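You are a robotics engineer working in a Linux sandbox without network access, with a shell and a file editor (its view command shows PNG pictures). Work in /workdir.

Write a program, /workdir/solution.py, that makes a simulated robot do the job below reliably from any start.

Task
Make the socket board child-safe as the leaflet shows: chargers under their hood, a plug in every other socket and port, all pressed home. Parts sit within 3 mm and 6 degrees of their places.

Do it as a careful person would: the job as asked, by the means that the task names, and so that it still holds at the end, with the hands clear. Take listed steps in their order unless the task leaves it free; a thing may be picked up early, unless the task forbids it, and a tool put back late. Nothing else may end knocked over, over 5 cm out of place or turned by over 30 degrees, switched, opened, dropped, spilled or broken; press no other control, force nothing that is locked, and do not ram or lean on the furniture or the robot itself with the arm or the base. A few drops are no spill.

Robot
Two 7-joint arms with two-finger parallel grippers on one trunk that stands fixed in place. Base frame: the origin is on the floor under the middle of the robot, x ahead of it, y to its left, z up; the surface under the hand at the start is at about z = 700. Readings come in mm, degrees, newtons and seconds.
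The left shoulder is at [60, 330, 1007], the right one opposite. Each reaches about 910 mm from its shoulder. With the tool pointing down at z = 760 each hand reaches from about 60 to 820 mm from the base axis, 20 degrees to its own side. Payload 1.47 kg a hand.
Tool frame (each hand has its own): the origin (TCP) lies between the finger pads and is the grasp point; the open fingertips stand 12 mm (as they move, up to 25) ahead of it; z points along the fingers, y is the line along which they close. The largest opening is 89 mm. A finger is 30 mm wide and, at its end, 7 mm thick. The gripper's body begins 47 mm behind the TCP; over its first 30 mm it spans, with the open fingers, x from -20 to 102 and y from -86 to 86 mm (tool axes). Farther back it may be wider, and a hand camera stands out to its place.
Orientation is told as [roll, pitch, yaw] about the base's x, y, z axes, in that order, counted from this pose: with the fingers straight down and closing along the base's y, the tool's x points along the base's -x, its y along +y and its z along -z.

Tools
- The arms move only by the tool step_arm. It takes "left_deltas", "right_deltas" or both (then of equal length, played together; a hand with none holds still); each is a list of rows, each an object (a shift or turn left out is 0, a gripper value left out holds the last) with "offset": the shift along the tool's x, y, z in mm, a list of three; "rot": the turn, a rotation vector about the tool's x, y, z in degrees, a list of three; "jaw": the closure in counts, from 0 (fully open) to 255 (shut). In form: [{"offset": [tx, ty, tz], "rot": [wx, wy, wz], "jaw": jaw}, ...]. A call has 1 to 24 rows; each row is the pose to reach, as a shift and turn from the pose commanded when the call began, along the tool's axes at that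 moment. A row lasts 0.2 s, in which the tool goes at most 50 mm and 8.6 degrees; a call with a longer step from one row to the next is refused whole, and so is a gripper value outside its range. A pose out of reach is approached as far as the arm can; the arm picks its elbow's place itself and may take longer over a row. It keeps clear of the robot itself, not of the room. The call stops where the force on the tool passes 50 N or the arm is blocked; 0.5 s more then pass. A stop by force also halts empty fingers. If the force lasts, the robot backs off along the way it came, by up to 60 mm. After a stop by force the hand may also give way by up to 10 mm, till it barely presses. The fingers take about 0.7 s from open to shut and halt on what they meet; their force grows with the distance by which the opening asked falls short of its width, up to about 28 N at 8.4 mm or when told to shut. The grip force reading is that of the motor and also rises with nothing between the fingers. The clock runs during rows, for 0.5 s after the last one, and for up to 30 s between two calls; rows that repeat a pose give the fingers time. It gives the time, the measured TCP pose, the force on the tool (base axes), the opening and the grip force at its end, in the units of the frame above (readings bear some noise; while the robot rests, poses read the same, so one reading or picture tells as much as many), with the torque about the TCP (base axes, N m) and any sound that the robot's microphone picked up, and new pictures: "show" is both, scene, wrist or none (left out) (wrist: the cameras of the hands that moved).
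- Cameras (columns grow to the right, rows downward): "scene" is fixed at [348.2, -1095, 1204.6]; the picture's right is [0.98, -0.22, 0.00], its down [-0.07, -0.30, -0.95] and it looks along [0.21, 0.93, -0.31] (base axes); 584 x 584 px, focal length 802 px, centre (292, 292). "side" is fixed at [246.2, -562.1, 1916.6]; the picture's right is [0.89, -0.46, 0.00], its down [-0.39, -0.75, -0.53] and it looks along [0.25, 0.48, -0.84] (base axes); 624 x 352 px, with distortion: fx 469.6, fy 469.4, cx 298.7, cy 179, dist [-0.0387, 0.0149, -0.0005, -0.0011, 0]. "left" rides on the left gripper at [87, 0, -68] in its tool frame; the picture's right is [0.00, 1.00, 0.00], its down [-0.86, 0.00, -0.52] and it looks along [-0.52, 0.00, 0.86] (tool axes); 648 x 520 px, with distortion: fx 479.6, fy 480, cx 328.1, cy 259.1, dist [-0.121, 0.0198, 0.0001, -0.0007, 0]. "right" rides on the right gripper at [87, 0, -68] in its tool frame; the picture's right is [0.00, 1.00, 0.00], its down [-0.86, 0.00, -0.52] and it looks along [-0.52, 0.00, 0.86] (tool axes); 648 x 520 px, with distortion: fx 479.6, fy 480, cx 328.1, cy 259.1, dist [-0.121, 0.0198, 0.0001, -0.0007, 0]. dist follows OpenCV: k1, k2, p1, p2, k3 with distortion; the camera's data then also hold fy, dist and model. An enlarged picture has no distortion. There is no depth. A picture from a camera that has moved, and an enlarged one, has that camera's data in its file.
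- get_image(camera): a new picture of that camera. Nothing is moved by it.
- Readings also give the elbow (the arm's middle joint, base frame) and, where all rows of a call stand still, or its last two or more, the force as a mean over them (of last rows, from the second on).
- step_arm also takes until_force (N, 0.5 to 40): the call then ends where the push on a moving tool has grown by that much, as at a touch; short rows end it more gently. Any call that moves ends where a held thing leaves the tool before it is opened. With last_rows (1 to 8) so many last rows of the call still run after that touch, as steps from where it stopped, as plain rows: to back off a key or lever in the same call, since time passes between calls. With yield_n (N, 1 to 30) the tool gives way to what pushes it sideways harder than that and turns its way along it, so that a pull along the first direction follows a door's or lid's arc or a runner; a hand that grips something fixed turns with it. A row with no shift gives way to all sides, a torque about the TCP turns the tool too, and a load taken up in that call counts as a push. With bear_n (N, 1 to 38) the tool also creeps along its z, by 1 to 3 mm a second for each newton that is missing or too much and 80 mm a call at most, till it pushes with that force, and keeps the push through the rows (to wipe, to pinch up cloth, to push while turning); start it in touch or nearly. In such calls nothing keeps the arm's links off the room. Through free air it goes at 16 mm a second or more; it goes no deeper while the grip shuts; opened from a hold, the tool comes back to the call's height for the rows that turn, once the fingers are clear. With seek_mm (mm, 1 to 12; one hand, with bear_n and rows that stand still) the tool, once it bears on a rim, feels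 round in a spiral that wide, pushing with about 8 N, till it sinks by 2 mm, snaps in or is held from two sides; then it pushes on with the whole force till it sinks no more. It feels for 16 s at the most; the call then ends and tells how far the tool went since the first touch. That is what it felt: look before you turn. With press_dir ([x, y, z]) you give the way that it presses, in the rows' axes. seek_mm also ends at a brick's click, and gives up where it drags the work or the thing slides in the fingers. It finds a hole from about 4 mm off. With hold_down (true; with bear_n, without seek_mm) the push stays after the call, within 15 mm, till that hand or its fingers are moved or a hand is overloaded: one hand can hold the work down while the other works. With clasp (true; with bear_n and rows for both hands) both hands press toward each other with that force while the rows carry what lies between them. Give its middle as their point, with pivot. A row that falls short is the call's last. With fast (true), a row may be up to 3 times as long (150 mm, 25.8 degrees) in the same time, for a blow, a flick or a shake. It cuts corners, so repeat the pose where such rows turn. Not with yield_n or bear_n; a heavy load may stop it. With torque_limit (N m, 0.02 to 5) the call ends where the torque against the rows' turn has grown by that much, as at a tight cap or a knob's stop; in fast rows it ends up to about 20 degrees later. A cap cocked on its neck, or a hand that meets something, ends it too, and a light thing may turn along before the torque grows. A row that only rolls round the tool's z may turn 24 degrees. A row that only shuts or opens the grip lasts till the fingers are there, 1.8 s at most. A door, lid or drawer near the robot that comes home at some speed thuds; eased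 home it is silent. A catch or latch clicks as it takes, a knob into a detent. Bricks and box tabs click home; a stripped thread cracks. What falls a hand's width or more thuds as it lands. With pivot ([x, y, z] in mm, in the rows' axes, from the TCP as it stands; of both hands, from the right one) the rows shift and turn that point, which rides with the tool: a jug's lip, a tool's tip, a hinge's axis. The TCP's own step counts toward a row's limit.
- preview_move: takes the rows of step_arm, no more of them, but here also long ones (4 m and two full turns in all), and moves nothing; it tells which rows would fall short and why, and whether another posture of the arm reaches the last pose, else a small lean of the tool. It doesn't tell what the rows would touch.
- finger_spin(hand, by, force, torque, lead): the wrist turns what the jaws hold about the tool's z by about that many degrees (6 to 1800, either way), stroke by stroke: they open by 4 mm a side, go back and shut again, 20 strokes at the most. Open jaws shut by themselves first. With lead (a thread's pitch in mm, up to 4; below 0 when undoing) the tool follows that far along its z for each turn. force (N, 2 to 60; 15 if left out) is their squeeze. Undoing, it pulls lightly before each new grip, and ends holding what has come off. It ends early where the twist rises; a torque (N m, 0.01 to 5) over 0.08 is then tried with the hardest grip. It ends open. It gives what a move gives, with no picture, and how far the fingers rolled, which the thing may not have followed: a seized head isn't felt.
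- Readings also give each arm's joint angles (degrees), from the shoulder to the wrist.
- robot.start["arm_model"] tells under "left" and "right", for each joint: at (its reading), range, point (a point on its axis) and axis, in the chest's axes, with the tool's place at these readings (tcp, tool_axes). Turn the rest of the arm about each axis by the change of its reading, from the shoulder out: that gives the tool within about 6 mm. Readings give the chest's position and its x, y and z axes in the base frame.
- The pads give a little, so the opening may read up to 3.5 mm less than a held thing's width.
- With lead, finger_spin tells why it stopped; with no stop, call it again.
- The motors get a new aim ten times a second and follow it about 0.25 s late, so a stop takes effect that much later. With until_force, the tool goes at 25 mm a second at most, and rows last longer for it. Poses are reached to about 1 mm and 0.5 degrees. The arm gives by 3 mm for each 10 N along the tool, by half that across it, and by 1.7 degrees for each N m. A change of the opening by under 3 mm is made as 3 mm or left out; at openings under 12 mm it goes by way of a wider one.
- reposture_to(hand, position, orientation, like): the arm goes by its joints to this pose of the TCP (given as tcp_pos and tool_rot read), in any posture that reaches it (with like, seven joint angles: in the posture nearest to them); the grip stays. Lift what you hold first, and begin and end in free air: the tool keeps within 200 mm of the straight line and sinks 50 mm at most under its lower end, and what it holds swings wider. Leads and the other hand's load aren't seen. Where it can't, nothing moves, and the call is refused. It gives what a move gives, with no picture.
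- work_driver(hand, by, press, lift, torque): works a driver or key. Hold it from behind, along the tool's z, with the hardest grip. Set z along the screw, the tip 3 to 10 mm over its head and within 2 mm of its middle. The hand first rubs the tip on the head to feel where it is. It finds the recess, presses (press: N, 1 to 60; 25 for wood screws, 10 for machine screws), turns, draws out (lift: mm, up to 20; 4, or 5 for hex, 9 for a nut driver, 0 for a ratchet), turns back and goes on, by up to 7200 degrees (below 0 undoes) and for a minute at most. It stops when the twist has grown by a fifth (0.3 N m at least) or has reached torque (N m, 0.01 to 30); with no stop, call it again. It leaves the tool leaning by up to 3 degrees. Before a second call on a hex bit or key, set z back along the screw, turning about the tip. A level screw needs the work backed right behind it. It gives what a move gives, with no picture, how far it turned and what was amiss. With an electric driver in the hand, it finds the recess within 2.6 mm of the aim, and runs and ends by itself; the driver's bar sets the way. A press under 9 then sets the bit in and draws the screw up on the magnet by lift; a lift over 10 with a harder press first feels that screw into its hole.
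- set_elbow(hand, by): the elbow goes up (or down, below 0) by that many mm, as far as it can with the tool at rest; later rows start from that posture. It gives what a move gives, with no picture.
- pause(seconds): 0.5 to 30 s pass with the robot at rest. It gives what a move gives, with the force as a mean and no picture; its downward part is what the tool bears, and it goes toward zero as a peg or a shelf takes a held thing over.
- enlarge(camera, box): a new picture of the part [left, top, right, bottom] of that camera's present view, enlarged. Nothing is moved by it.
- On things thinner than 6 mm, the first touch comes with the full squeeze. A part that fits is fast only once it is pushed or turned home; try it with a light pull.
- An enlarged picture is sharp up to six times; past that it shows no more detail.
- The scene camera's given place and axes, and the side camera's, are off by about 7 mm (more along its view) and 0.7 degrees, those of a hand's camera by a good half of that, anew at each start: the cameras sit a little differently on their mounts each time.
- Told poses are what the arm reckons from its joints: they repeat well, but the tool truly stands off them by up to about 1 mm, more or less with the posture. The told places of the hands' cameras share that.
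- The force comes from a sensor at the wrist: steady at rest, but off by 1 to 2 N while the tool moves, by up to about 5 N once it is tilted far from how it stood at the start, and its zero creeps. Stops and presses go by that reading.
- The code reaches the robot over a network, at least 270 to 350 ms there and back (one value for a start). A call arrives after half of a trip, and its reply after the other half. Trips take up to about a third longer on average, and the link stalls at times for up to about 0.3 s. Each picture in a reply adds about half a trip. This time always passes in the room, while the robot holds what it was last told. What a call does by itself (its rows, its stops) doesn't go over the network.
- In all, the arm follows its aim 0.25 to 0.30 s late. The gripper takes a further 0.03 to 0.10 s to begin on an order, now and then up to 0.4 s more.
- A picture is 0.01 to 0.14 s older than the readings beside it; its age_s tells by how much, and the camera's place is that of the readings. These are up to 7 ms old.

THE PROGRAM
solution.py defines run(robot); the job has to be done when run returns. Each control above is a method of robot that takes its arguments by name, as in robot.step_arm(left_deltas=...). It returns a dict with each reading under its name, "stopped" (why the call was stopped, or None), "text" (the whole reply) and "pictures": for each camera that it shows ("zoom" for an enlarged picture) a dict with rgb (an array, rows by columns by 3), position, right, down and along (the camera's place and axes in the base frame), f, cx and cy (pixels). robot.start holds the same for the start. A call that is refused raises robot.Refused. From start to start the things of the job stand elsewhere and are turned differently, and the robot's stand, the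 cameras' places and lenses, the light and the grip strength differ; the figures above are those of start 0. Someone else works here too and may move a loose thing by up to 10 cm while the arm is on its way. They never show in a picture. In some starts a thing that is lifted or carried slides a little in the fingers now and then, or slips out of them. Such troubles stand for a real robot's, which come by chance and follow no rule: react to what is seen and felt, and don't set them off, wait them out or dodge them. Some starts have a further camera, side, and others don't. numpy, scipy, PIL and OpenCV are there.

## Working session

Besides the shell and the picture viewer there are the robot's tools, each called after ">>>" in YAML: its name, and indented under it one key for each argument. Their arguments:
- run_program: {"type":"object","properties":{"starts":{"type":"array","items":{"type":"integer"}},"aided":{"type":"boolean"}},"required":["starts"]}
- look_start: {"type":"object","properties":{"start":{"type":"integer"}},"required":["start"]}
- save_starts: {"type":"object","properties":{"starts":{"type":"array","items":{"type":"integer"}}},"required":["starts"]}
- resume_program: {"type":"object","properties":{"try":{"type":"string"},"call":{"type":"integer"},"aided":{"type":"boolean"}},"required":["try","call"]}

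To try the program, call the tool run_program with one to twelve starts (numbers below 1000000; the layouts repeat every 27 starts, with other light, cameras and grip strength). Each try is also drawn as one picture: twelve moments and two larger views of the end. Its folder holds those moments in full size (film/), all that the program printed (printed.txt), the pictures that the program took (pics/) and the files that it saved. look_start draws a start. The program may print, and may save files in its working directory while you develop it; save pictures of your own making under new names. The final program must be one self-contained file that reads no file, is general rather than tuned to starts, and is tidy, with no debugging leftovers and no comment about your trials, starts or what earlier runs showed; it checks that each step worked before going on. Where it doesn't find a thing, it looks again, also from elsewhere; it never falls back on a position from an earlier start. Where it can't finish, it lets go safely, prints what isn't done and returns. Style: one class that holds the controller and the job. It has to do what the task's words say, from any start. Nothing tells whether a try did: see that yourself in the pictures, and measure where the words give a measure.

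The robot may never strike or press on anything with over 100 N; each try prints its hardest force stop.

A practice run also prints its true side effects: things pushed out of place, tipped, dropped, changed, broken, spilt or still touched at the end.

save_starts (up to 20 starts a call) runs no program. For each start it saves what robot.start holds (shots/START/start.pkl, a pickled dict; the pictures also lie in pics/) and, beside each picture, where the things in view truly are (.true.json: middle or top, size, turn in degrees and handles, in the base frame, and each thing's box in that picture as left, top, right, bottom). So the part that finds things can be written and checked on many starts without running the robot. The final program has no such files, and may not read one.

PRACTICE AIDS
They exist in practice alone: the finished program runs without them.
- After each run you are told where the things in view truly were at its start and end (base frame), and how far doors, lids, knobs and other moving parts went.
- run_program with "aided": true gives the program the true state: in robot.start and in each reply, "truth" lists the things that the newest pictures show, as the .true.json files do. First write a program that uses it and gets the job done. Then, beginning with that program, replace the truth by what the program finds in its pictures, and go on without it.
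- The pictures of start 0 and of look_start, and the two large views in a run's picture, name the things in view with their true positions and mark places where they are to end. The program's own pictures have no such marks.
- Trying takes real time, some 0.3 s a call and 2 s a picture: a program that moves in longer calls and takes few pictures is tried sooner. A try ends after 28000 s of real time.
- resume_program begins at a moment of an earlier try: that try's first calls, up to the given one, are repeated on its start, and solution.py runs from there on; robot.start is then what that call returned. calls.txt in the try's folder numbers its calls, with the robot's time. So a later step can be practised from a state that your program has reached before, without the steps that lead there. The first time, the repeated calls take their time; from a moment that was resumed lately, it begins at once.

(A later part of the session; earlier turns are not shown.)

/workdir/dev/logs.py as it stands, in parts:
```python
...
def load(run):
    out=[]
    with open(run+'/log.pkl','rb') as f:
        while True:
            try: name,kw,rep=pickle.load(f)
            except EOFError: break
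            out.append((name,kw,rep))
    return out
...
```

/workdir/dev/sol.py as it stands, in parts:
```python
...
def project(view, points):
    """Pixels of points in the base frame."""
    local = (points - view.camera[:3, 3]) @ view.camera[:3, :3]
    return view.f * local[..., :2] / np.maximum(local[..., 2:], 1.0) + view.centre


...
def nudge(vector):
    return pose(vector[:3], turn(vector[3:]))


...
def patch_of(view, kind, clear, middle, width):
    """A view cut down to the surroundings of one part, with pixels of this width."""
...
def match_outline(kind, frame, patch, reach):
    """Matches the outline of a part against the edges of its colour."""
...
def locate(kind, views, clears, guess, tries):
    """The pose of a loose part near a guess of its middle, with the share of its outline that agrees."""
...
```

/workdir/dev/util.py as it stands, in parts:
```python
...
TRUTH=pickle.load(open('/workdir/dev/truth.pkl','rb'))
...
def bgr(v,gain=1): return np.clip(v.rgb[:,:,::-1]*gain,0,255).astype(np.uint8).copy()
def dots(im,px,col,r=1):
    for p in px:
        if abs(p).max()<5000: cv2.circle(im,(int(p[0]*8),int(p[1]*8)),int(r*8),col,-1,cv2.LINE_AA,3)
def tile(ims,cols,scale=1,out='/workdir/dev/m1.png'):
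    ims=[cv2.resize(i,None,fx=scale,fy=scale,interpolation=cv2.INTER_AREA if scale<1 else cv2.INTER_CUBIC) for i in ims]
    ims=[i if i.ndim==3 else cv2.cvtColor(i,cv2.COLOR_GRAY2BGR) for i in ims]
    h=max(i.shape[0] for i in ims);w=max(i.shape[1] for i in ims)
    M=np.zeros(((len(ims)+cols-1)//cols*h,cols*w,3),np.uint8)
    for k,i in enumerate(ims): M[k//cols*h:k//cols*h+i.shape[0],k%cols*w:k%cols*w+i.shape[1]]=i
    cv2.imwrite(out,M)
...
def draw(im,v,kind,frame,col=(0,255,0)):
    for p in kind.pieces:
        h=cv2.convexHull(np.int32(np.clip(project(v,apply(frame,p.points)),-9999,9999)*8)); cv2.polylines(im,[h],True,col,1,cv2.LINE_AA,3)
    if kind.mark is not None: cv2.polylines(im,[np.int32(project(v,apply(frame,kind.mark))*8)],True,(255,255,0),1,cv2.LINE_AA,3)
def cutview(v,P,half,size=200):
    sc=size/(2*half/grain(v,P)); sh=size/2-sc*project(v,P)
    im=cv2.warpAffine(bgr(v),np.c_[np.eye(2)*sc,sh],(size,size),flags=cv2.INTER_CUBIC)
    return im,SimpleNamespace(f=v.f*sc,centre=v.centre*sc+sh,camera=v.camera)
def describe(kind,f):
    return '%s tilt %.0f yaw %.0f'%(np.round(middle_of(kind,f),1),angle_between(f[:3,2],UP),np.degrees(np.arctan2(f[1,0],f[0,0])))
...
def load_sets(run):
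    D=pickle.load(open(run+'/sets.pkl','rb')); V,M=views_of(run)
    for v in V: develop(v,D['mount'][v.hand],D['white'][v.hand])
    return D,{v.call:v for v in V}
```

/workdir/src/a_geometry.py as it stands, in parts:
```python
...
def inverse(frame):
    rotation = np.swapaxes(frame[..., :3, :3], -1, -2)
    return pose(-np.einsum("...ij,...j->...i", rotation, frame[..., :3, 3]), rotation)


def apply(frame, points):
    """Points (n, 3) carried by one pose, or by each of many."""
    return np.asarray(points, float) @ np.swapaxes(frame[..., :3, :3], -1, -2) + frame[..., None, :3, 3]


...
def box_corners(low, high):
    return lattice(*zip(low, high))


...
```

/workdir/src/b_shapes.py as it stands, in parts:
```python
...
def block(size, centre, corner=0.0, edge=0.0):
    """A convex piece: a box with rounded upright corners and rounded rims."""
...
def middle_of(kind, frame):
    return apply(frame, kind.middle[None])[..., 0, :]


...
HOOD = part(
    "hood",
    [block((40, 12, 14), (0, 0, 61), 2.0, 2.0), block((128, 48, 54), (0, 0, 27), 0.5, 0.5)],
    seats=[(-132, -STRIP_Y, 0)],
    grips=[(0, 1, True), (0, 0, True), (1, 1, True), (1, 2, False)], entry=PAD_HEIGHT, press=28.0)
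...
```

```bash
cd /workdir && for f in dev/util.py dev/logs.py dev/hook_log.py dev/hook_survey.py dev/hook_collect.py dev/t7.py dev/build.py dev/mont.py; do echo "### $f"; cat $f; done; ls runs runs/012_start11 runs/008_start0
```

```text
### dev/util.py
import sys; sys.path.insert(0,'/workdir/dev')
from sol import *
import sol, pickle, time, logs, glob
np.set_printoptions(precision=2,suppress=True,linewidth=170)
TRUTH=pickle.load(open('/workdir/dev/truth.pkl','rb'))
def true_board(s):
    b=[x for x in TRUTH[s%27] if x['name']=='socket board'][0]
    R=about(2,b['yaw']); return pose(np.array(b['centre'])+R@[-1,-11,17.5],R)
def told_mounts(start):
    out={}
    for h in ('left','right'):
        R=Rotation.from_euler('xyz',start[h+'_tool_rot'],degrees=True).as_matrix()@FINGERS_DOWN
        out[h]=inverse(pose(start[h+'_tcp_pos'],R))@told_frame(start['pictures'][h])
    return out
def views_of(run):
    L=logs.load(run); M=told_mounts(L[0][2]); out=[]; last=L[0][2]
    for k,(name,kw,rep) in enumerate(L):
        if not isinstance(rep,dict): continue
        if 'left_finger_gap' in rep: last=rep
        if name in('get_image','enlarge'):
            h=kw['camera']; p=list(logs.decode(rep)['pictures'].values())[0]
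            v=view_of(p,M[h],last[h+'_finger_gap']); v.hand=h; v.zoom=name=='enlarge'; v.call=k
            out.append(develop(v,M[h],np.ones(3)))
    return out,M
def bgr(v,gain=1): return np.clip(v.rgb[:,:,::-1]*gain,0,255).astype(np.uint8).copy()
def dots(im,px,col,r=1):
    for p in px:
        if abs(p).max()<5000: cv2.circle(im,(int(p[0]*8),int(p[1]*8)),int(r*8),col,-1,cv2.LINE_AA,3)
def tile(ims,cols,scale=1,out='/workdir/dev/m1.png'):
    ims=[cv2.resize(i,None,fx=scale,fy=scale,interpolation=cv2.INTER_AREA if scale<1 else cv2.INTER_CUBIC) for i in ims]
    ims=[i if i.ndim==3 else cv2.cvtColor(i,cv2.COLOR_GRAY2BGR) for i in ims]
    h=max(i.shape[0] for i in ims);w=max(i.shape[1] for i in ims)
    M=np.zeros(((len(ims)+cols-1)//cols*h,cols*w,3),np.uint8)
    for k,i in enumerate(ims): M[k//cols*h:k//cols*h+i.shape[0],k%cols*w:k%cols*w+i.shape[1]]=i
    cv2.imwrite(out,M)
def label(im,t): cv2.putText(im,t,(4,16),0,0.55,(0,255,255),1,cv2.LINE_AA); return im
def draw(im,v,kind,frame,col=(0,255,0)):
    for p in kind.pieces:
        h=cv2.convexHull(np.int32(np.clip(project(v,apply(frame,p.points)),-9999,9999)*8)); cv2.polylines(im,[h],True,col,1,cv2.LINE_AA,3)
    if kind.mark is not None: cv2.polylines(im,[np.int32(project(v,apply(frame,kind.mark))*8)],True,(255,255,0),1,cv2.LINE_AA,3)
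def cutview(v,P,half,size=200):
    sc=size/(2*half/grain(v,P)); sh=size/2-sc*project(v,P)
    im=cv2.warpAffine(bgr(v),np.c_[np.eye(2)*sc,sh],(size,size),flags=cv2.INTER_CUBIC)
    return im,SimpleNamespace(f=v.f*sc,centre=v.centre*sc+sh,camera=v.camera)
def describe(kind,f):
    return '%s tilt %.0f yaw %.0f'%(np.round(middle_of(kind,f),1),angle_between(f[:3,2],UP),np.degrees(np.arctan2(f[1,0],f[0,0])))
KIND={k.name:k for k in LEAFLET_ORDER}
def load_sets(run):
    D=pickle.load(open(run+'/sets.pkl','rb')); V,M=views_of(run)
    for v in V: develop(v,D['mount'][v.hand],D['white'][v.hand])
    return D,{v.call:v for v in V}
### dev/logs.py
import pickle,cv2,glob
def load(run):
    out=[]
    with open(run+'/log.pkl','rb') as f:
        while True:
            try: name,kw,rep=pickle.load(f)
            except EOFError: break
            out.append((name,kw,rep))
    return out
def decode(rep):
    rep=dict(rep); rep['pictures']={k:{**p,'rgb':cv2.imdecode(p['rgb'],1)} for k,p in rep['pictures'].items()}
    return rep
### dev/hook_log.py
import pickle, time as _time


class Logged:
    """Records every call and reply; pictures go to PNG files."""
    def __init__(self, robot):
        self._r = robot; self.Refused = robot.Refused; self.start = robot.start
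        self._f = open('log.pkl', 'wb'); self._n = 0
        self._put('start', {}, robot.start)
    def _put(self, name, kw, reply):
        if isinstance(reply, dict):
            reply = dict(reply)
            reply['pictures'] = {k: {**p, 'rgb': cv2.imencode('.png', p['rgb'], [cv2.IMWRITE_PNG_COMPRESSION, 1])[1]} for k, p in reply.get('pictures', {}).items()}
        pickle.dump((name, kw, reply), self._f); self._f.flush(); self._n += 1
    def __getattr__(self, name):
        def call(**kw):
            try:
                reply = getattr(self._r, name)(**kw)
            except self.Refused as e:
                self._put(name, kw, 'REFUSED ' + str(e)); raise
            self._put(name, kw, reply)
            return reply
        return call
### dev/hook_survey.py
def run(robot):
    robot = Logged(robot)
    job = SocketBoardJob(robot)
    def go(hand, target):
        arm = job.arms[hand]
        p = posture(arm, target, job.joints(hand))
        job.play(hand, sweep(arm, job.tool(hand), job.joints(hand), target, p.joints))
        print(hand, np.round(apart(job.tool(hand), target), 1), job.joints(hand), p.joints.round(), job.reading['time_s'])
    def aim(hand, eye, at, spin):
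        along = unit(np.array(at, float) - eye)
        base = tool_rotation(np.zeros(3), spin) @ job.mount[hand][:3, :3]
        return pose(eye, turn(swing(base[:, 2], along)) @ base) @ inverse(job.mount[hand])
    park = {h: pose([400, 520 * SIDE[h], 1100], tool_rotation(np.zeros(3), 180)) for h in HANDS}
    for hand in HANDS:
        t = job.tool(hand)
        up = np.linspace(0, max(1100 - t[2, 3], 0), 5)[1:]
        job.play(hand, np.array([shifted(t, UP * u) for u in up]))
        job.reposture(hand, park[hand], posture(job.arms[hand], park[hand]).joints)
    for hand in HANDS:
        s = SIDE[hand]
        for eye, at in (((680, 480 * s, 1270), (700, 480 * s, 715)), ((680, 260 * s, 1270), (700, 260 * s, 715)), ((680, 60 * s, 1270), (700, 40 * s, 715))):
            go(hand, aim(hand, np.array(eye, float), at, 180))
            job.look(hand)
        go(hand, park[hand])
### dev/hook_collect.py
def run(robot):
    robot = Logged(robot)
    job = SocketBoardJob(robot)
    job.unfold(); job.first_survey()
    out = dict(mount=job.mount, white=job.white, board=job.board, leaflet=job.leaflet, level=job.level, loose=[(i.kind.name, i.frame) for i in job.loose], sets=[])
    print('survey', job.reading['time_s'], len(job.loose), job.level)
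    done = {}
    for item in job.loose:
        kind = item.kind; done[kind.name] = done.get(kind.name, 0) + 1
        if kind is not THREE_PIN and done[kind.name] > 2: continue
        guess, seen, calls = middle_of(kind, item.frame), [], []
        for _ in range(5 if kind is HOOD else 3 if done[kind.name] == 1 else 2):
            hand = job.go_to_see(job.hands_for(guess), guess, 190 + 2 * kind.radius, kind.radius, seen, item)
            job.look(hand, guess + (kind.radius + 8) * np.vstack([np.eye(3), -np.eye(3)]) * 1.15); calls.append(robot._n - 1)
        out['sets'].append((kind.name, item.frame, calls))
        pickle.dump(out, open('sets.pkl', 'wb'))
### dev/t7.py
from util import *
run=sys.argv[1]
D,V=load_sets(run)
print(D['board'][:3,3],rotvec_of(D['board'][:3,:3]))
ims=[]
for name,frame,calls in D['sets']:
    kind=KIND[name]; vs=[V[c] for c in calls]
    t=time.time(); f,a=locate(kind,vs[:2],[v.clear for v in vs[:2]],middle_of(kind,frame),10)
    print(name,describe(kind,frame),'->',describe(kind,f),'%.2f %.1fs'%(a,time.time()-t))
    for v in vs[:3]:
        im,cv=cutview(v,middle_of(kind,f),kind.radius*1.15,240); draw(im,cv,kind,f); ims.append(label(im,'%.2f'%a))
tile(ims,8)
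### dev/build.py
import sys,glob
src=''.join(open(f).read() for f in sorted(glob.glob('/workdir/src/*.py')))
open('/workdir/dev/sol.py','w').write(src)
for h in sys.argv[1:]: src+='\n\n'+open('/workdir/dev/hook_%s.py'%h).read()
open('/workdir/solution.py','w').write(src)
print(len(src.splitlines()),'lines')
### dev/mont.py
import cv2,numpy as np,sys
def mont(files,cols,scale,out):
    ims=[cv2.imread(f) for f in files]
    ims=[cv2.resize(i,None,fx=scale,fy=scale,interpolation=cv2.INTER_AREA if scale<1 else cv2.INTER_CUBIC) for i in ims]
    h=max(i.shape[0] for i in ims);w=max(i.shape[1] for i in ims)
    rows=(len(ims)+cols-1)//cols
    M=np.zeros((rows*h,cols*w,3),np.uint8)
    for k,(i,f) in enumerate(zip(ims,files)):
        M[k//cols*h:k//cols*h+i.shape[0],k%cols*w:k%cols*w+i.shape[1]]=i
        cv2.putText(M,f[-28:],(k%cols*w+3,k//cols*h+14),0,0.45,(0,255,255),1)
    cv2.imwrite(out,M)
if __name__=='__main__':
    mont(sys.argv[4:],int(sys.argv[2]),float(sys.argv[3]),sys.argv[1])
runs:
003_start0
004_start0
005_start0
006_start0
007_start0
008_start0
009_start7
010_start11
010_start3
011_start10
011_start11
011_start12
011_start3
012_start11

runs/008_start0:
calls.txt
charger_hand.pkl
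charger_hand.png
charger_handz.pkl
charger_handz.png
charger_hover.pkl
charger_hover.png
charger_hoverz.pkl
charger_hoverz.png
charger_in.pkl
charger_in.png
charger_side0.pkl
charger_side0.png
charger_side1.pkl
charger_side1.png
film
film.png
pics
port_hand.pkl
port_hand.png
port_handz.pkl
port_handz.png
port_hover.pkl
port_hover.png
port_hoverz.pkl
port_hoverz.png
port_in.pkl
port_in.png
port_side0.pkl
port_side0.png
port_side1.pkl
port_side1.png
printed.txt
solution.py
three2_hand.pkl
three2_hand.png
three2_handz.pkl
three2_handz.png
three2_hover.pkl
three2_hover.png
three2_hoverz.pkl
three2_hoverz.png
three2_in.pkl
three2_in.png
three2_side0.pkl
three2_side0.png
three2_side1.pkl
three2_side1.png
three_hand.pkl
three_hand.png
three_handz.pkl
three_handz.png
three_hover.pkl
three_hover.png
three_hoverz.pkl
three_hoverz.png
three_in.pkl
three_in.png
three_side0.pkl
three_side0.png
three_side1.pkl
three_side1.png
two_hand.pkl
two_hand.png
two_handz.pkl
two_handz.png
two_hover.pkl
two_hover.png
two_hoverz.pkl
two_hoverz.png
two_in.pkl
two_in.png
two_side0.pkl
two_side0.png
two_side1.pkl
two_side1.png

runs/012_start11:
calls.txt
film
film.png
log.pkl
pics
printed.txt
sets.pkl
solution.py
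```

View /workdir/start0/pics/000_scene.png

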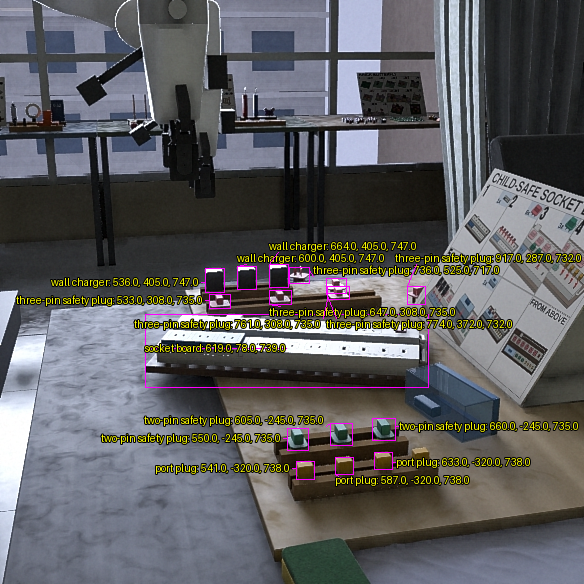

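View /workdir/start0/pics/000_side.png

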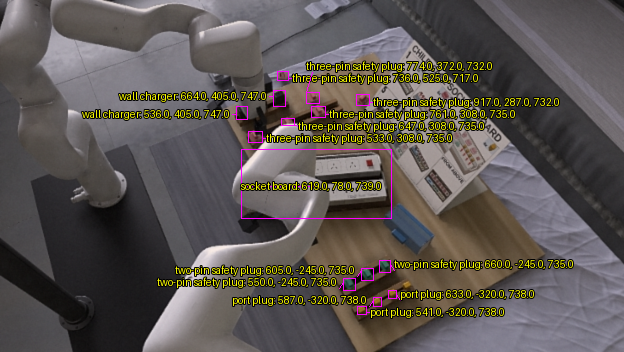

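```bash
cd /workdir && python dev/build.py >/dev/null && cat > dev/t8.py <<'E'
from util import *
D,V=load_sets('runs/012_start11')
ims=[]
for name,frame,calls in D['sets']:
    if name!='hood': continue
    kind=HOOD; vs=[V[c] for c in calls]
    f,a=locate(kind,vs[:3],[v.clear for v in vs[:3]],middle_of(kind,frame),10)
    print(describe(kind,f),a); pickle.dump(f,open('dev/hoodf.pkl','wb'))
    for v in vs:
        im=bgr(v); ims.append(im.copy())
tile(ims,3,0.9)
E
python dev/t8.py
```

```text
[ 857.3 -286.3  741.1] tilt 89 yaw 160 0.3251121076233184
```

View /workdir/dev/m1.png

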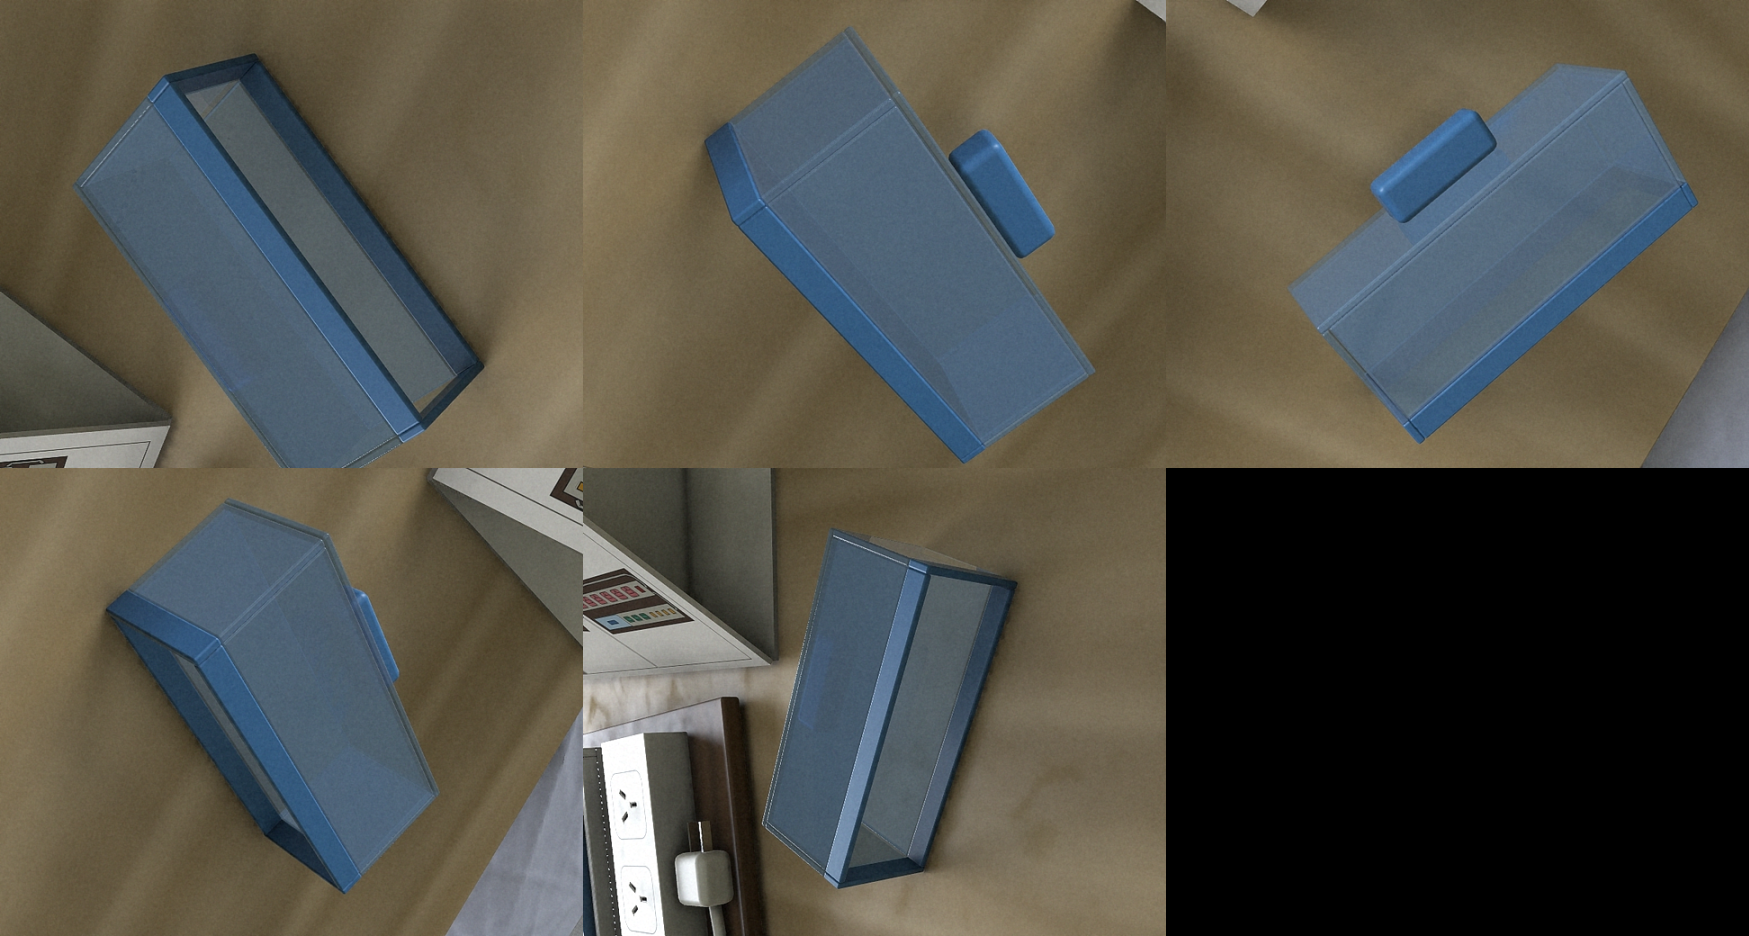

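```bash
cd /workdir && cat > dev/t9.py <<'E'
from util import *
D,V=load_sets('runs/012_start11')
name,frame,calls=[s for s in D['sets'] if s[0]=='hood'][0]
vs=[V[c] for c in calls]
f=pickle.load(open('dev/hoodf.pkl','rb'))
def make(d):
    return SimpleNamespace(**{**vars(HOOD),**dict(coloured=(p:=[block(d[3:6],(0,0,d[2]+d[5]/2),d[6],d[6]),block(d[:3],(0,0,d[2]/2),0.5,0.5)]),pieces=p)})
d=np.array([128,48,54,40,12,14,3.0])
patches=[patch_of(v,HOOD,v.clear,middle_of(HOOD,f),0.35) for v in vs]
for reach in (6,6,4,3,2,1,1,0.6,0.6):
    k=make(d); ms=[match_outline(k,f,p,reach) for p in patches]
    def pts(m,dd):
        P=m.points.copy(); h=P[:,2]>d[2]+0.01
        Q=P*dd[:3]/d[:3]
        Q[h]=(P[h]-[0,0,d[2]])*dd[3:6]/d[3:6]+[0,0,dd[2]]
        return Q
    def res(x):
        F=f@nudge(x[:6])
        return np.concatenate([np.sum(apply(inverse(m.view.camera)@F,pts(m,x[6:]))*m.planes,1) for m in ms]+[(x[6:]-d[:6])*0.01])
    r=least_squares(res,np.r_[np.zeros(6),d[:6]],loss='cauchy',f_scale=reach/3)
    f=f@nudge(r.x[:6]); d[:6]=r.x[6:]
    print(d,describe(HOOD,f),np.median(abs(r.fun)))
ims=[]
for v in vs:
    im=bgr(v); draw(im,v,make(d),f); 
    band=apply(f,box_corners([-d[0]/2,-d[1]/2,8],[d[0]/2,d[1]/2,8])); dots(im,project(v,band),(0,0,255),2)
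    inn=apply(f,box_corners([-61.7,-21.7,8],[61.7,21.7,8])); dots(im,project(v,inn),(0,255,255),2)
    ims.append(im)
tile(ims,3,0.9); print(f)
E
python dev/t9.py
```

```text
[130.96  51.65  56.65  43.04  14.44  16.18   3.  ] [ 855.5 -286.2  739.9] tilt 90 yaw 158 0.14031203416128601
[130.91  51.45  56.61  43.75  13.62  16.19   3.  ] [ 855.5 -286.1  740. ] tilt 90 yaw 158 0.11186292211388604
[131.14  51.37  56.65  43.85  13.65  16.18   3.  ] [ 855.6 -286.2  739.9] tilt 90 yaw 158 0.0896024409007623
[131.21  51.33  56.66  43.87  13.62  16.17   3.  ] [ 855.6 -286.2  739.9] tilt 90 yaw 158 0.08170714254598721
[131.21  51.31  56.67  43.83  13.7   16.16   3.  ] [ 855.6 -286.2  739.9] tilt 90 yaw 158 0.07483485139815471
[131.22  51.26  56.7   43.84  13.63  16.17   3.  ] [ 855.6 -286.2  739.9] tilt 90 yaw 158 0.06335834969796039
[131.23  51.27  56.68  43.8   13.74  16.16   3.  ] [ 855.6 -286.2  739.9] tilt 90 yaw 158 0.0642384691987985
[131.21  51.18  56.73  44.1   13.21  16.25   3.  ] [ 855.6 -286.2  739.9] tilt 90 yaw 158 0.0582018272258793
[131.2   51.18  56.74  44.17  13.29  16.24   3.  ] [ 855.6 -286.2  740. ] tilt 90 yaw 158 0.06392181258722651
[[  -0.93    0.      0.38  845.12]
 [   0.38   -0.      0.93 -311.85]
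 [   0.      1.      0.    739.88]
 [   0.      0.      0.      1.  ]]
```

View /workdir/dev/m1.png

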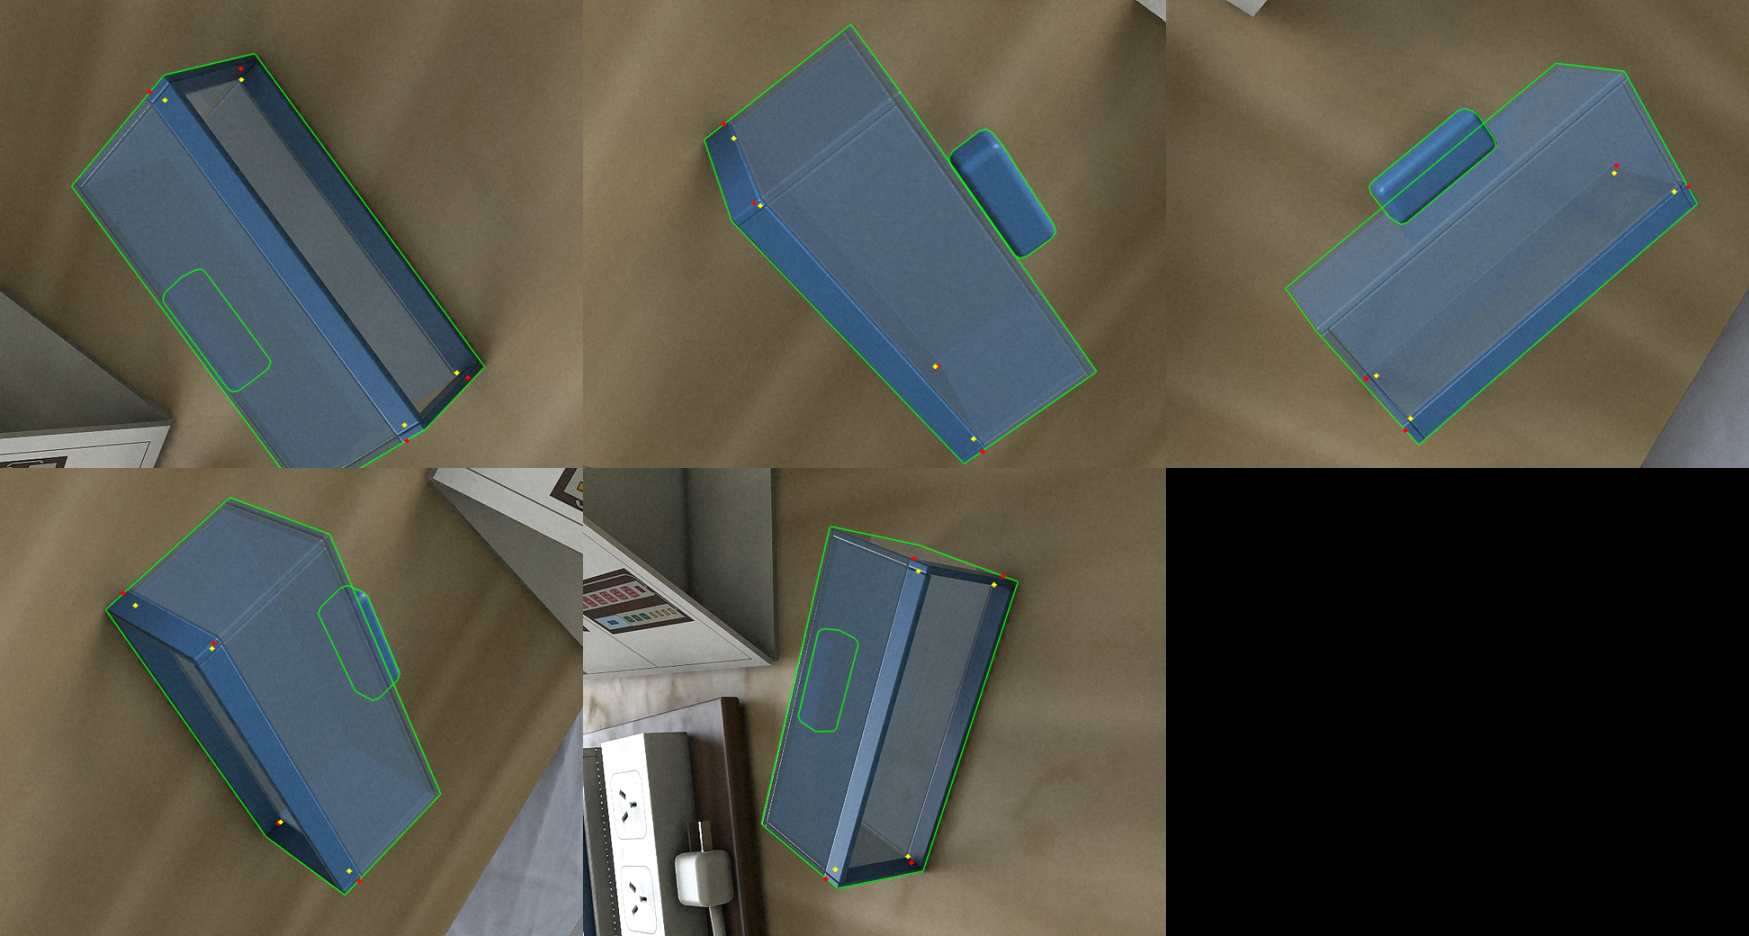

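```bash
cd /workdir && cat > dev/t9.py <<'E'
from util import *
D,V=load_sets('runs/012_start11')
name,frame,calls=[s for s in D['sets'] if s[0]=='hood'][0]
vs=[V[c] for c in calls]
f=pickle.load(open('dev/hoodf.pkl','rb'))
def make(d):
    return SimpleNamespace(**{**vars(HOOD),**dict(coloured=(p:=[block(d[3:6],(0,0,d[2]+d[5]/2),3,3),block([d[0],d[1],d[2]-8.01],(0,0,d[2]/2+4.005),0.5,0.5),block([d[6],d[7],8],(0,0,4),0.5,0.5)]),pieces=p)})
d=np.array([129,49,56.5,44,13.5,16,131,51.0])
patches=[patch_of(v,HOOD,v.clear,middle_of(HOOD,f),0.3) for v in vs]
for reach in (6,4,3,2,1,1,0.6,0.6,0.4,0.4):
    k=make(d); ms=[match_outline(k,f,p,reach) for p in patches]
    def pts(m,dd):
        P=m.points.copy(); h=P[:,2]>d[2]+0.01; b=P[:,2]<8.005
        Q=(P-[0,0,8])*(dd[:3]-[0,0,8])/(d[:3]-[0,0,8])+[0,0,8]
        Q[h]=(P[h]-[0,0,d[2]])*dd[3:6]/d[3:6]+[0,0,dd[2]]
        Q[b]=P[b]*[dd[6]/d[6],dd[7]/d[7],1]
        return Q
    def res(x):
        F=f@nudge(x[:6])
        return np.concatenate([np.sum(apply(inverse(m.view.camera)@F,pts(m,x[6:]))*m.planes,1) for m in ms]+[(x[6:]-d)*0.01])
    r=least_squares(res,np.r_[np.zeros(6),d],loss='cauchy',f_scale=reach/3)
    f=f@nudge(r.x[:6]); d[:]=r.x[6:]
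    print(d,describe(HOOD,f),np.median(abs(r.fun)))
ims=[]
for v,P in ((vs[0],[60,-10,0]),(vs[0],[-60,10,0]),(vs[3],[60,10,0]),(vs[3],[-60,10,0]),(vs[4],[60,10,0]),(vs[4],[-60,10,0])):
    im,cv=cutview(v,apply(f,[P])[0],28,500); im=np.uint8(255*(im/255.)**0.6)
    inn=apply(f,box_corners([-61.7,-21.7,0],[61.7,21.7,8])); dots(im,project(cv,inn),(0,255,255),2)
    inn=apply(f,box_corners([-d[6]/2,-d[7]/2,0],[d[6]/2,d[7]/2,8])); dots(im,project(cv,inn),(0,0,255),2)
    ims.append(im)
tile(ims,3,1); print(f)
E
python dev/t9.py
```

```text
[131.07  51.33  56.66  42.71  16.55  16.06 130.82  51.92] [ 855.5 -286.1  740. ] tilt 90 yaw 158 0.1368095864479697
[131.23  51.19  56.65  43.72  13.43  16.1  131.03  51.54] [ 855.6 -286.1  740. ] tilt 90 yaw 158 0.08310769442100874
[131.37  51.13  56.66  43.86  13.64  16.16 131.07  51.51] [ 855.6 -286.2  740. ] tilt 90 yaw 158 0.08156794093790154
[131.37  51.11  56.68  43.86  13.62  16.14 131.05  51.48] [ 855.6 -286.2  740. ] tilt 90 yaw 158 0.07479699618858149
[131.4   51.    56.71  43.94  13.5   16.12 131.03  51.45] [ 855.6 -286.2  740. ] tilt 90 yaw 158 0.06462509726067722
[131.46  50.97  56.71  44.07  13.39  16.14 131.02  51.46] [ 855.6 -286.2  740. ] tilt 90 yaw 158 0.06783658825457572
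[131.47  50.89  56.74  44.31  12.97  16.21 130.98  51.43] [ 855.5 -286.2  740. ] tilt 90 yaw 158 0.0593921701145681
[131.47  50.87  56.75  43.63  13.94  16.   130.99  51.43] [ 855.5 -286.2  740. ] tilt 90 yaw 158 0.05796673020512344
[131.46  50.83  56.78  43.52  13.76  16.02 131.    51.38] [ 855.5 -286.2  740. ] tilt 90 yaw 158 0.054724753556538275
[131.46  50.81  56.79  44.27  12.8   16.26 130.99  51.36] [ 855.5 -286.2  740. ] tilt 90 yaw 158 0.051880240562312
[[  -0.93    0.      0.38  845.1 ]
 [   0.38   -0.      0.93 -311.83]
 [   0.      1.      0.    739.95]
 [   0.      0.      0.      1.  ]]
```

View /workdir/dev/m1.png

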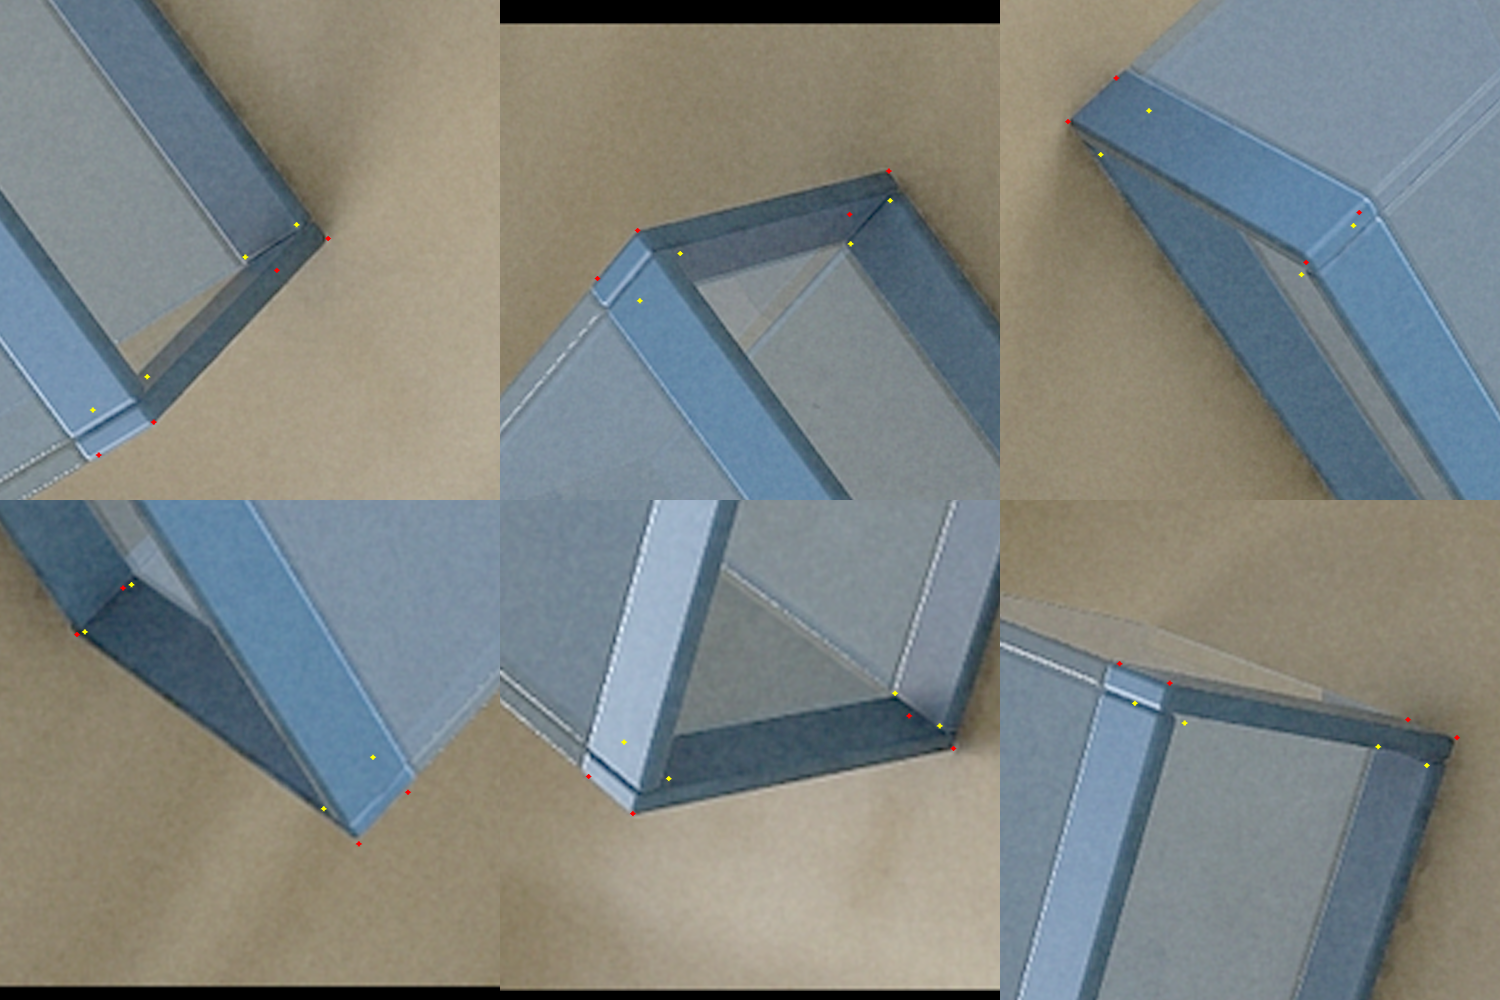

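```bash
cd /workdir && python - <<'E'
import re
s=open('src/b_shapes.py').read()
s=s.replace("[block((40, 12, 14), (0, 0, 61), 2.0, 2.0), block((128, 48, 54), (0, 0, 27), 0.5, 0.5)]","[block((44, 14, 16), (0, 0, 64.6), 3.0, 3.0), block((131, 51, 56.6), (0, 0, 28.3), 0.5, 0.5)]")
open('src/b_shapes.py','w').write(s)
E
python dev/build.py >/dev/null && cat > dev/t8.py <<'E'
from util import *
D,V=load_sets('runs/012_start11')
ims=[]
for name,frame,calls in D['sets']:
    if name!='charger': continue
    for c in calls: ims.append(bgr(V[c]))
for n in ('charger_handz','charger_hoverz','charger_side0'): ims.append(cv2.imread('runs/008_start0/%s.png'%n))
tile(ims,4,0.7)
E
python dev/t8.py
```

```text
(no output)
```

View /workdir/dev/m1.png

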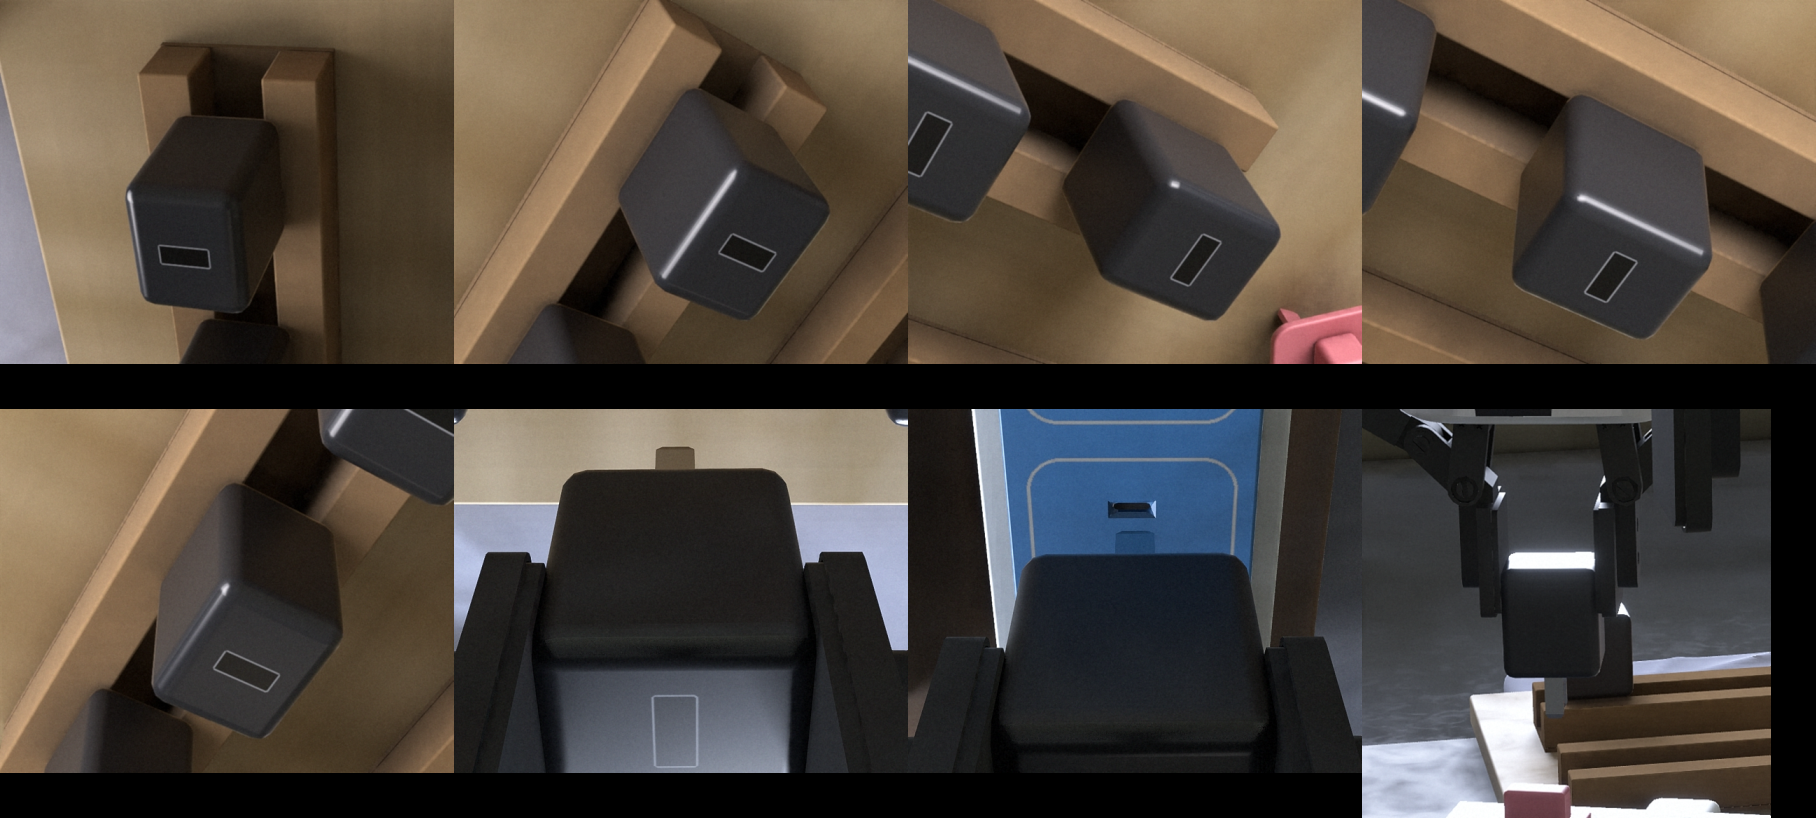

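```bash
cd /workdir && cat > dev/t8.py <<'E'
from util import *
print(TRUTH[0][0].keys())
for s in range(27):
    print(s,[( [round(c) for c in t['centre']],t['size'],round(t['yaw'])) for t in TRUTH[s] if 'charger' in t['name']][:3])
E
python dev/t8.py; python dev/t7.py runs/012_start11
```

```text
dict_keys(['name', 'centre', 'size', 'yaw', 'tilt', 'foot_top_z', 'box'])
0 [([536, 405, 747], [28.0, 34.0, 56.0], -90), ([600, 405, 747], [28.0, 34.0, 56.0], -90), ([664, 405, 747], [28.0, 34.0, 56.0], -90)]
1 [([536, 405, 747], [28.0, 34.0, 56.0], -90), ([600, 405, 747], [28.0, 34.0, 56.0], -90), ([664, 405, 747], [28.0, 34.0, 56.0], -90)]
2 [([536, 455, 747], [28.0, 34.0, 56.0], -90), ([600, 455, 747], [28.0, 34.0, 56.0], -90), ([664, 455, 747], [28.0, 34.0, 56.0], -90)]
3 [([586, 405, 747], [28.0, 34.0, 56.0], -90), ([650, 405, 747], [28.0, 34.0, 56.0], -90), ([714, 405, 747], [28.0, 34.0, 56.0], -90)]
4 [([536, 355, 747], [28.0, 34.0, 56.0], -90), ([600, 355, 747], [28.0, 34.0, 56.0], -90), ([664, 355, 747], [28.0, 34.0, 56.0], -90)]
5 [([536, 355, 747], [28.0, 34.0, 56.0], -90), ([600, 355, 747], [28.0, 34.0, 56.0], -90), ([664, 355, 747], [28.0, 34.0, 56.0], -90)]
6 [([536, 355, 747], [28.0, 34.0, 56.0], -90), ([600, 355, 747], [28.0, 34.0, 56.0], -90), ([664, 355, 747], [28.0, 34.0, 56.0], -90)]
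7 [([536, 455, 747], [28.0, 34.0, 56.0], -90), ([600, 455, 747], [28.0, 34.0, 56.0], -90), ([664, 455, 747], [28.0, 34.0, 56.0], -90)]
8 [([536, 305, 747], [28.0, 34.0, 56.0], -90), ([600, 305, 747], [28.0, 34.0, 56.0], -90), ([664, 305, 747], [28.0, 34.0, 56.0], -90)]
9 [([536, 505, 747], [28.0, 34.0, 56.0], -90), ([600, 505, 747], [28.0, 34.0, 56.0], -90), ([664, 505, 747], [28.0, 34.0, 56.0], -90)]
10 [([536, 305, 747], [28.0, 34.0, 56.0], -90), ([600, 305, 747], [28.0, 34.0, 56.0], -90), ([664, 305, 747], [28.0, 34.0, 56.0], -90)]
11 [([536, 405, 747], [28.0, 34.0, 56.0], -90), ([600, 405, 747], [28.0, 34.0, 56.0], -90), ([664, 405, 747], [28.0, 34.0, 56.0], -90)]
12 [([586, 355, 747], [28.0, 34.0, 56.0], -90), ([650, 355, 747], [28.0, 34.0, 56.0], -90), ([714, 355, 747], [28.0, 34.0, 56.0], -90)]
13 [([536, 305, 747], [28.0, 34.0, 56.0], -90), ([600, 305, 747], [28.0, 34.0, 56.0], -90), ([664, 305, 747], [28.0, 34.0, 56.0], -90)]
14 [([536, 305, 747], [28.0, 34.0, 56.0], -90), ([600, 305, 747], [28.0, 34.0, 56.0], -90), ([664, 305, 747], [28.0, 34.0, 56.0], -90)]
15 [([536, 305, 747], [28.0, 34.0, 56.0], -90), ([600, 305, 747], [28.0, 34.0, 56.0], -90), ([664, 305, 747], [28.0, 34.0, 56.0], -90)]
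16 [([536, 405, 747], [28.0, 34.0, 56.0], -90), ([600, 405, 747], [28.0, 34.0, 56.0], -90), ([664, 405, 747], [28.0, 34.0, 56.0], -90)]
17 [([536, 405, 747], [28.0, 34.0, 56.0], -90), ([600, 405, 747], [28.0, 34.0, 56.0], -90), ([664, 405, 747], [28.0, 34.0, 56.0], -90)]
18 [([536, 355, 747], [28.0, 34.0, 56.0], -90), ([600, 355, 747], [28.0, 34.0, 56.0], -90), ([664, 355, 747], [28.0, 34.0, 56.0], -90)]
19 [([586, 355, 747], [28.0, 34.0, 56.0], -90), ([650, 355, 747], [28.0, 34.0, 56.0], -90), ([714, 355, 747], [28.0, 34.0, 56.0], -90)]
20 [([536, 405, 747], [28.0, 34.0, 56.0], -90), ([600, 405, 747], [28.0, 34.0, 56.0], -90), ([664, 405, 747], [28.0, 34.0, 56.0], -90)]
21 [([536, 305, 747], [28.0, 34.0, 56.0], -90), ([600, 305, 747], [28.0, 34.0, 56.0], -90), ([664, 305, 747], [28.0, 34.0, 56.0], -90)]
22 [([536, 305, 747], [28.0, 34.0, 56.0], -90), ([600, 305, 747], [28.0, 34.0, 56.0], -90), ([664, 305, 747], [28.0, 34.0, 56.0], -90)]
23 [([536, 355, 747], [28.0, 34.0, 56.0], -90), ([600, 355, 747], [28.0, 34.0, 56.0], -90), ([664, 355, 747], [28.0, 34.0, 56.0], -90)]
24 [([536, 405, 747], [28.0, 34.0, 56.0], -90), ([600, 405, 747], [28.0, 34.0, 56.0], -90), ([664, 405, 747], [28.0, 34.0, 56.0], -90)]
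25 [([536, 455, 747], [28.0, 34.0, 56.0], -90), ([600, 455, 747], [28.0, 34.0, 56.0], -90), ([664, 455, 747], [28.0, 34.0, 56.0], -90)]
26 [([536, 305, 747], [28.0, 34.0, 56.0], -90), ([600, 305, 747], [28.0, 34.0, 56.0], -90), ([664, 305, 747], [28.0, 34.0, 56.0], -90)]
[638.65 -63.31 755.55] [   0.33    0.07 -172.68]
three-pin plug [752.8 374.7 740. ] tilt 1 yaw 124 -> [753.9 373.7 738.9] tilt 1 yaw -53 0.84 1.1s
three-pin plug [824.3 423.1 739.9] tilt 1 yaw -164 -> [824.7 422.  739.1] tilt 0 yaw -72 0.90 1.1s
three-pin plug [870.8 308.1 739.2] tilt 1 yaw 10 -> [871.1 307.5 738.7] tilt 0 yaw -172 0.91 1.1s
three-pin plug [623.9 145.5 733.9] tilt 0 yaw -4 -> [624.8 145.2 738.6] tilt 1 yaw -5 0.72 1.1s
three-pin plug [707.9 501.  726.6] tilt 44 yaw -23 -> [709.3 501.4 723.4] tilt 51 yaw -10 0.90 1.0s
three-pin plug [671.4 539.2 714.8] tilt 132 yaw 142 -> [671.8 539.6 714.6] tilt 130 yaw 144 0.59 1.0s
two-pin plug [ 547.9 -245.7  738.5] tilt 0 yaw 91 -> [ 549.  -246.3  740.9] tilt 1 yaw 90 0.85 0.9s
two-pin plug [ 658.8 -245.8  741.3] tilt 0 yaw 91 -> [ 659.  -246.4  740.7] tilt 1 yaw 90 0.73 0.9s
port plug [ 585.3 -321.5  744. ] tilt 180 yaw -89 -> [ 585.7 -321.7  741. ] tilt 3 yaw 90 0.83 0.8s
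port plug [ 539.5 -321.5  744.4] tilt 180 yaw -90 -> [ 539.7 -321.4  740.9] tilt 2 yaw 89 0.73 0.7s
hood [ 857.3 -284.2  740.6] tilt 90 yaw 160 -> [ 856.1 -284.8  740.1] tilt 90 yaw 158 0.98 0.7s
charger [662.6 405.3 751.5] tilt 0 yaw 90 -> [662.8 404.2 755.4] tilt 179 yaw -90 0.54 0.5s
charger [597.7 405.2 750.7] tilt 0 yaw 90 -> [599.4 405.  756. ] tilt 180 yaw -90 0.61 0.5s
```

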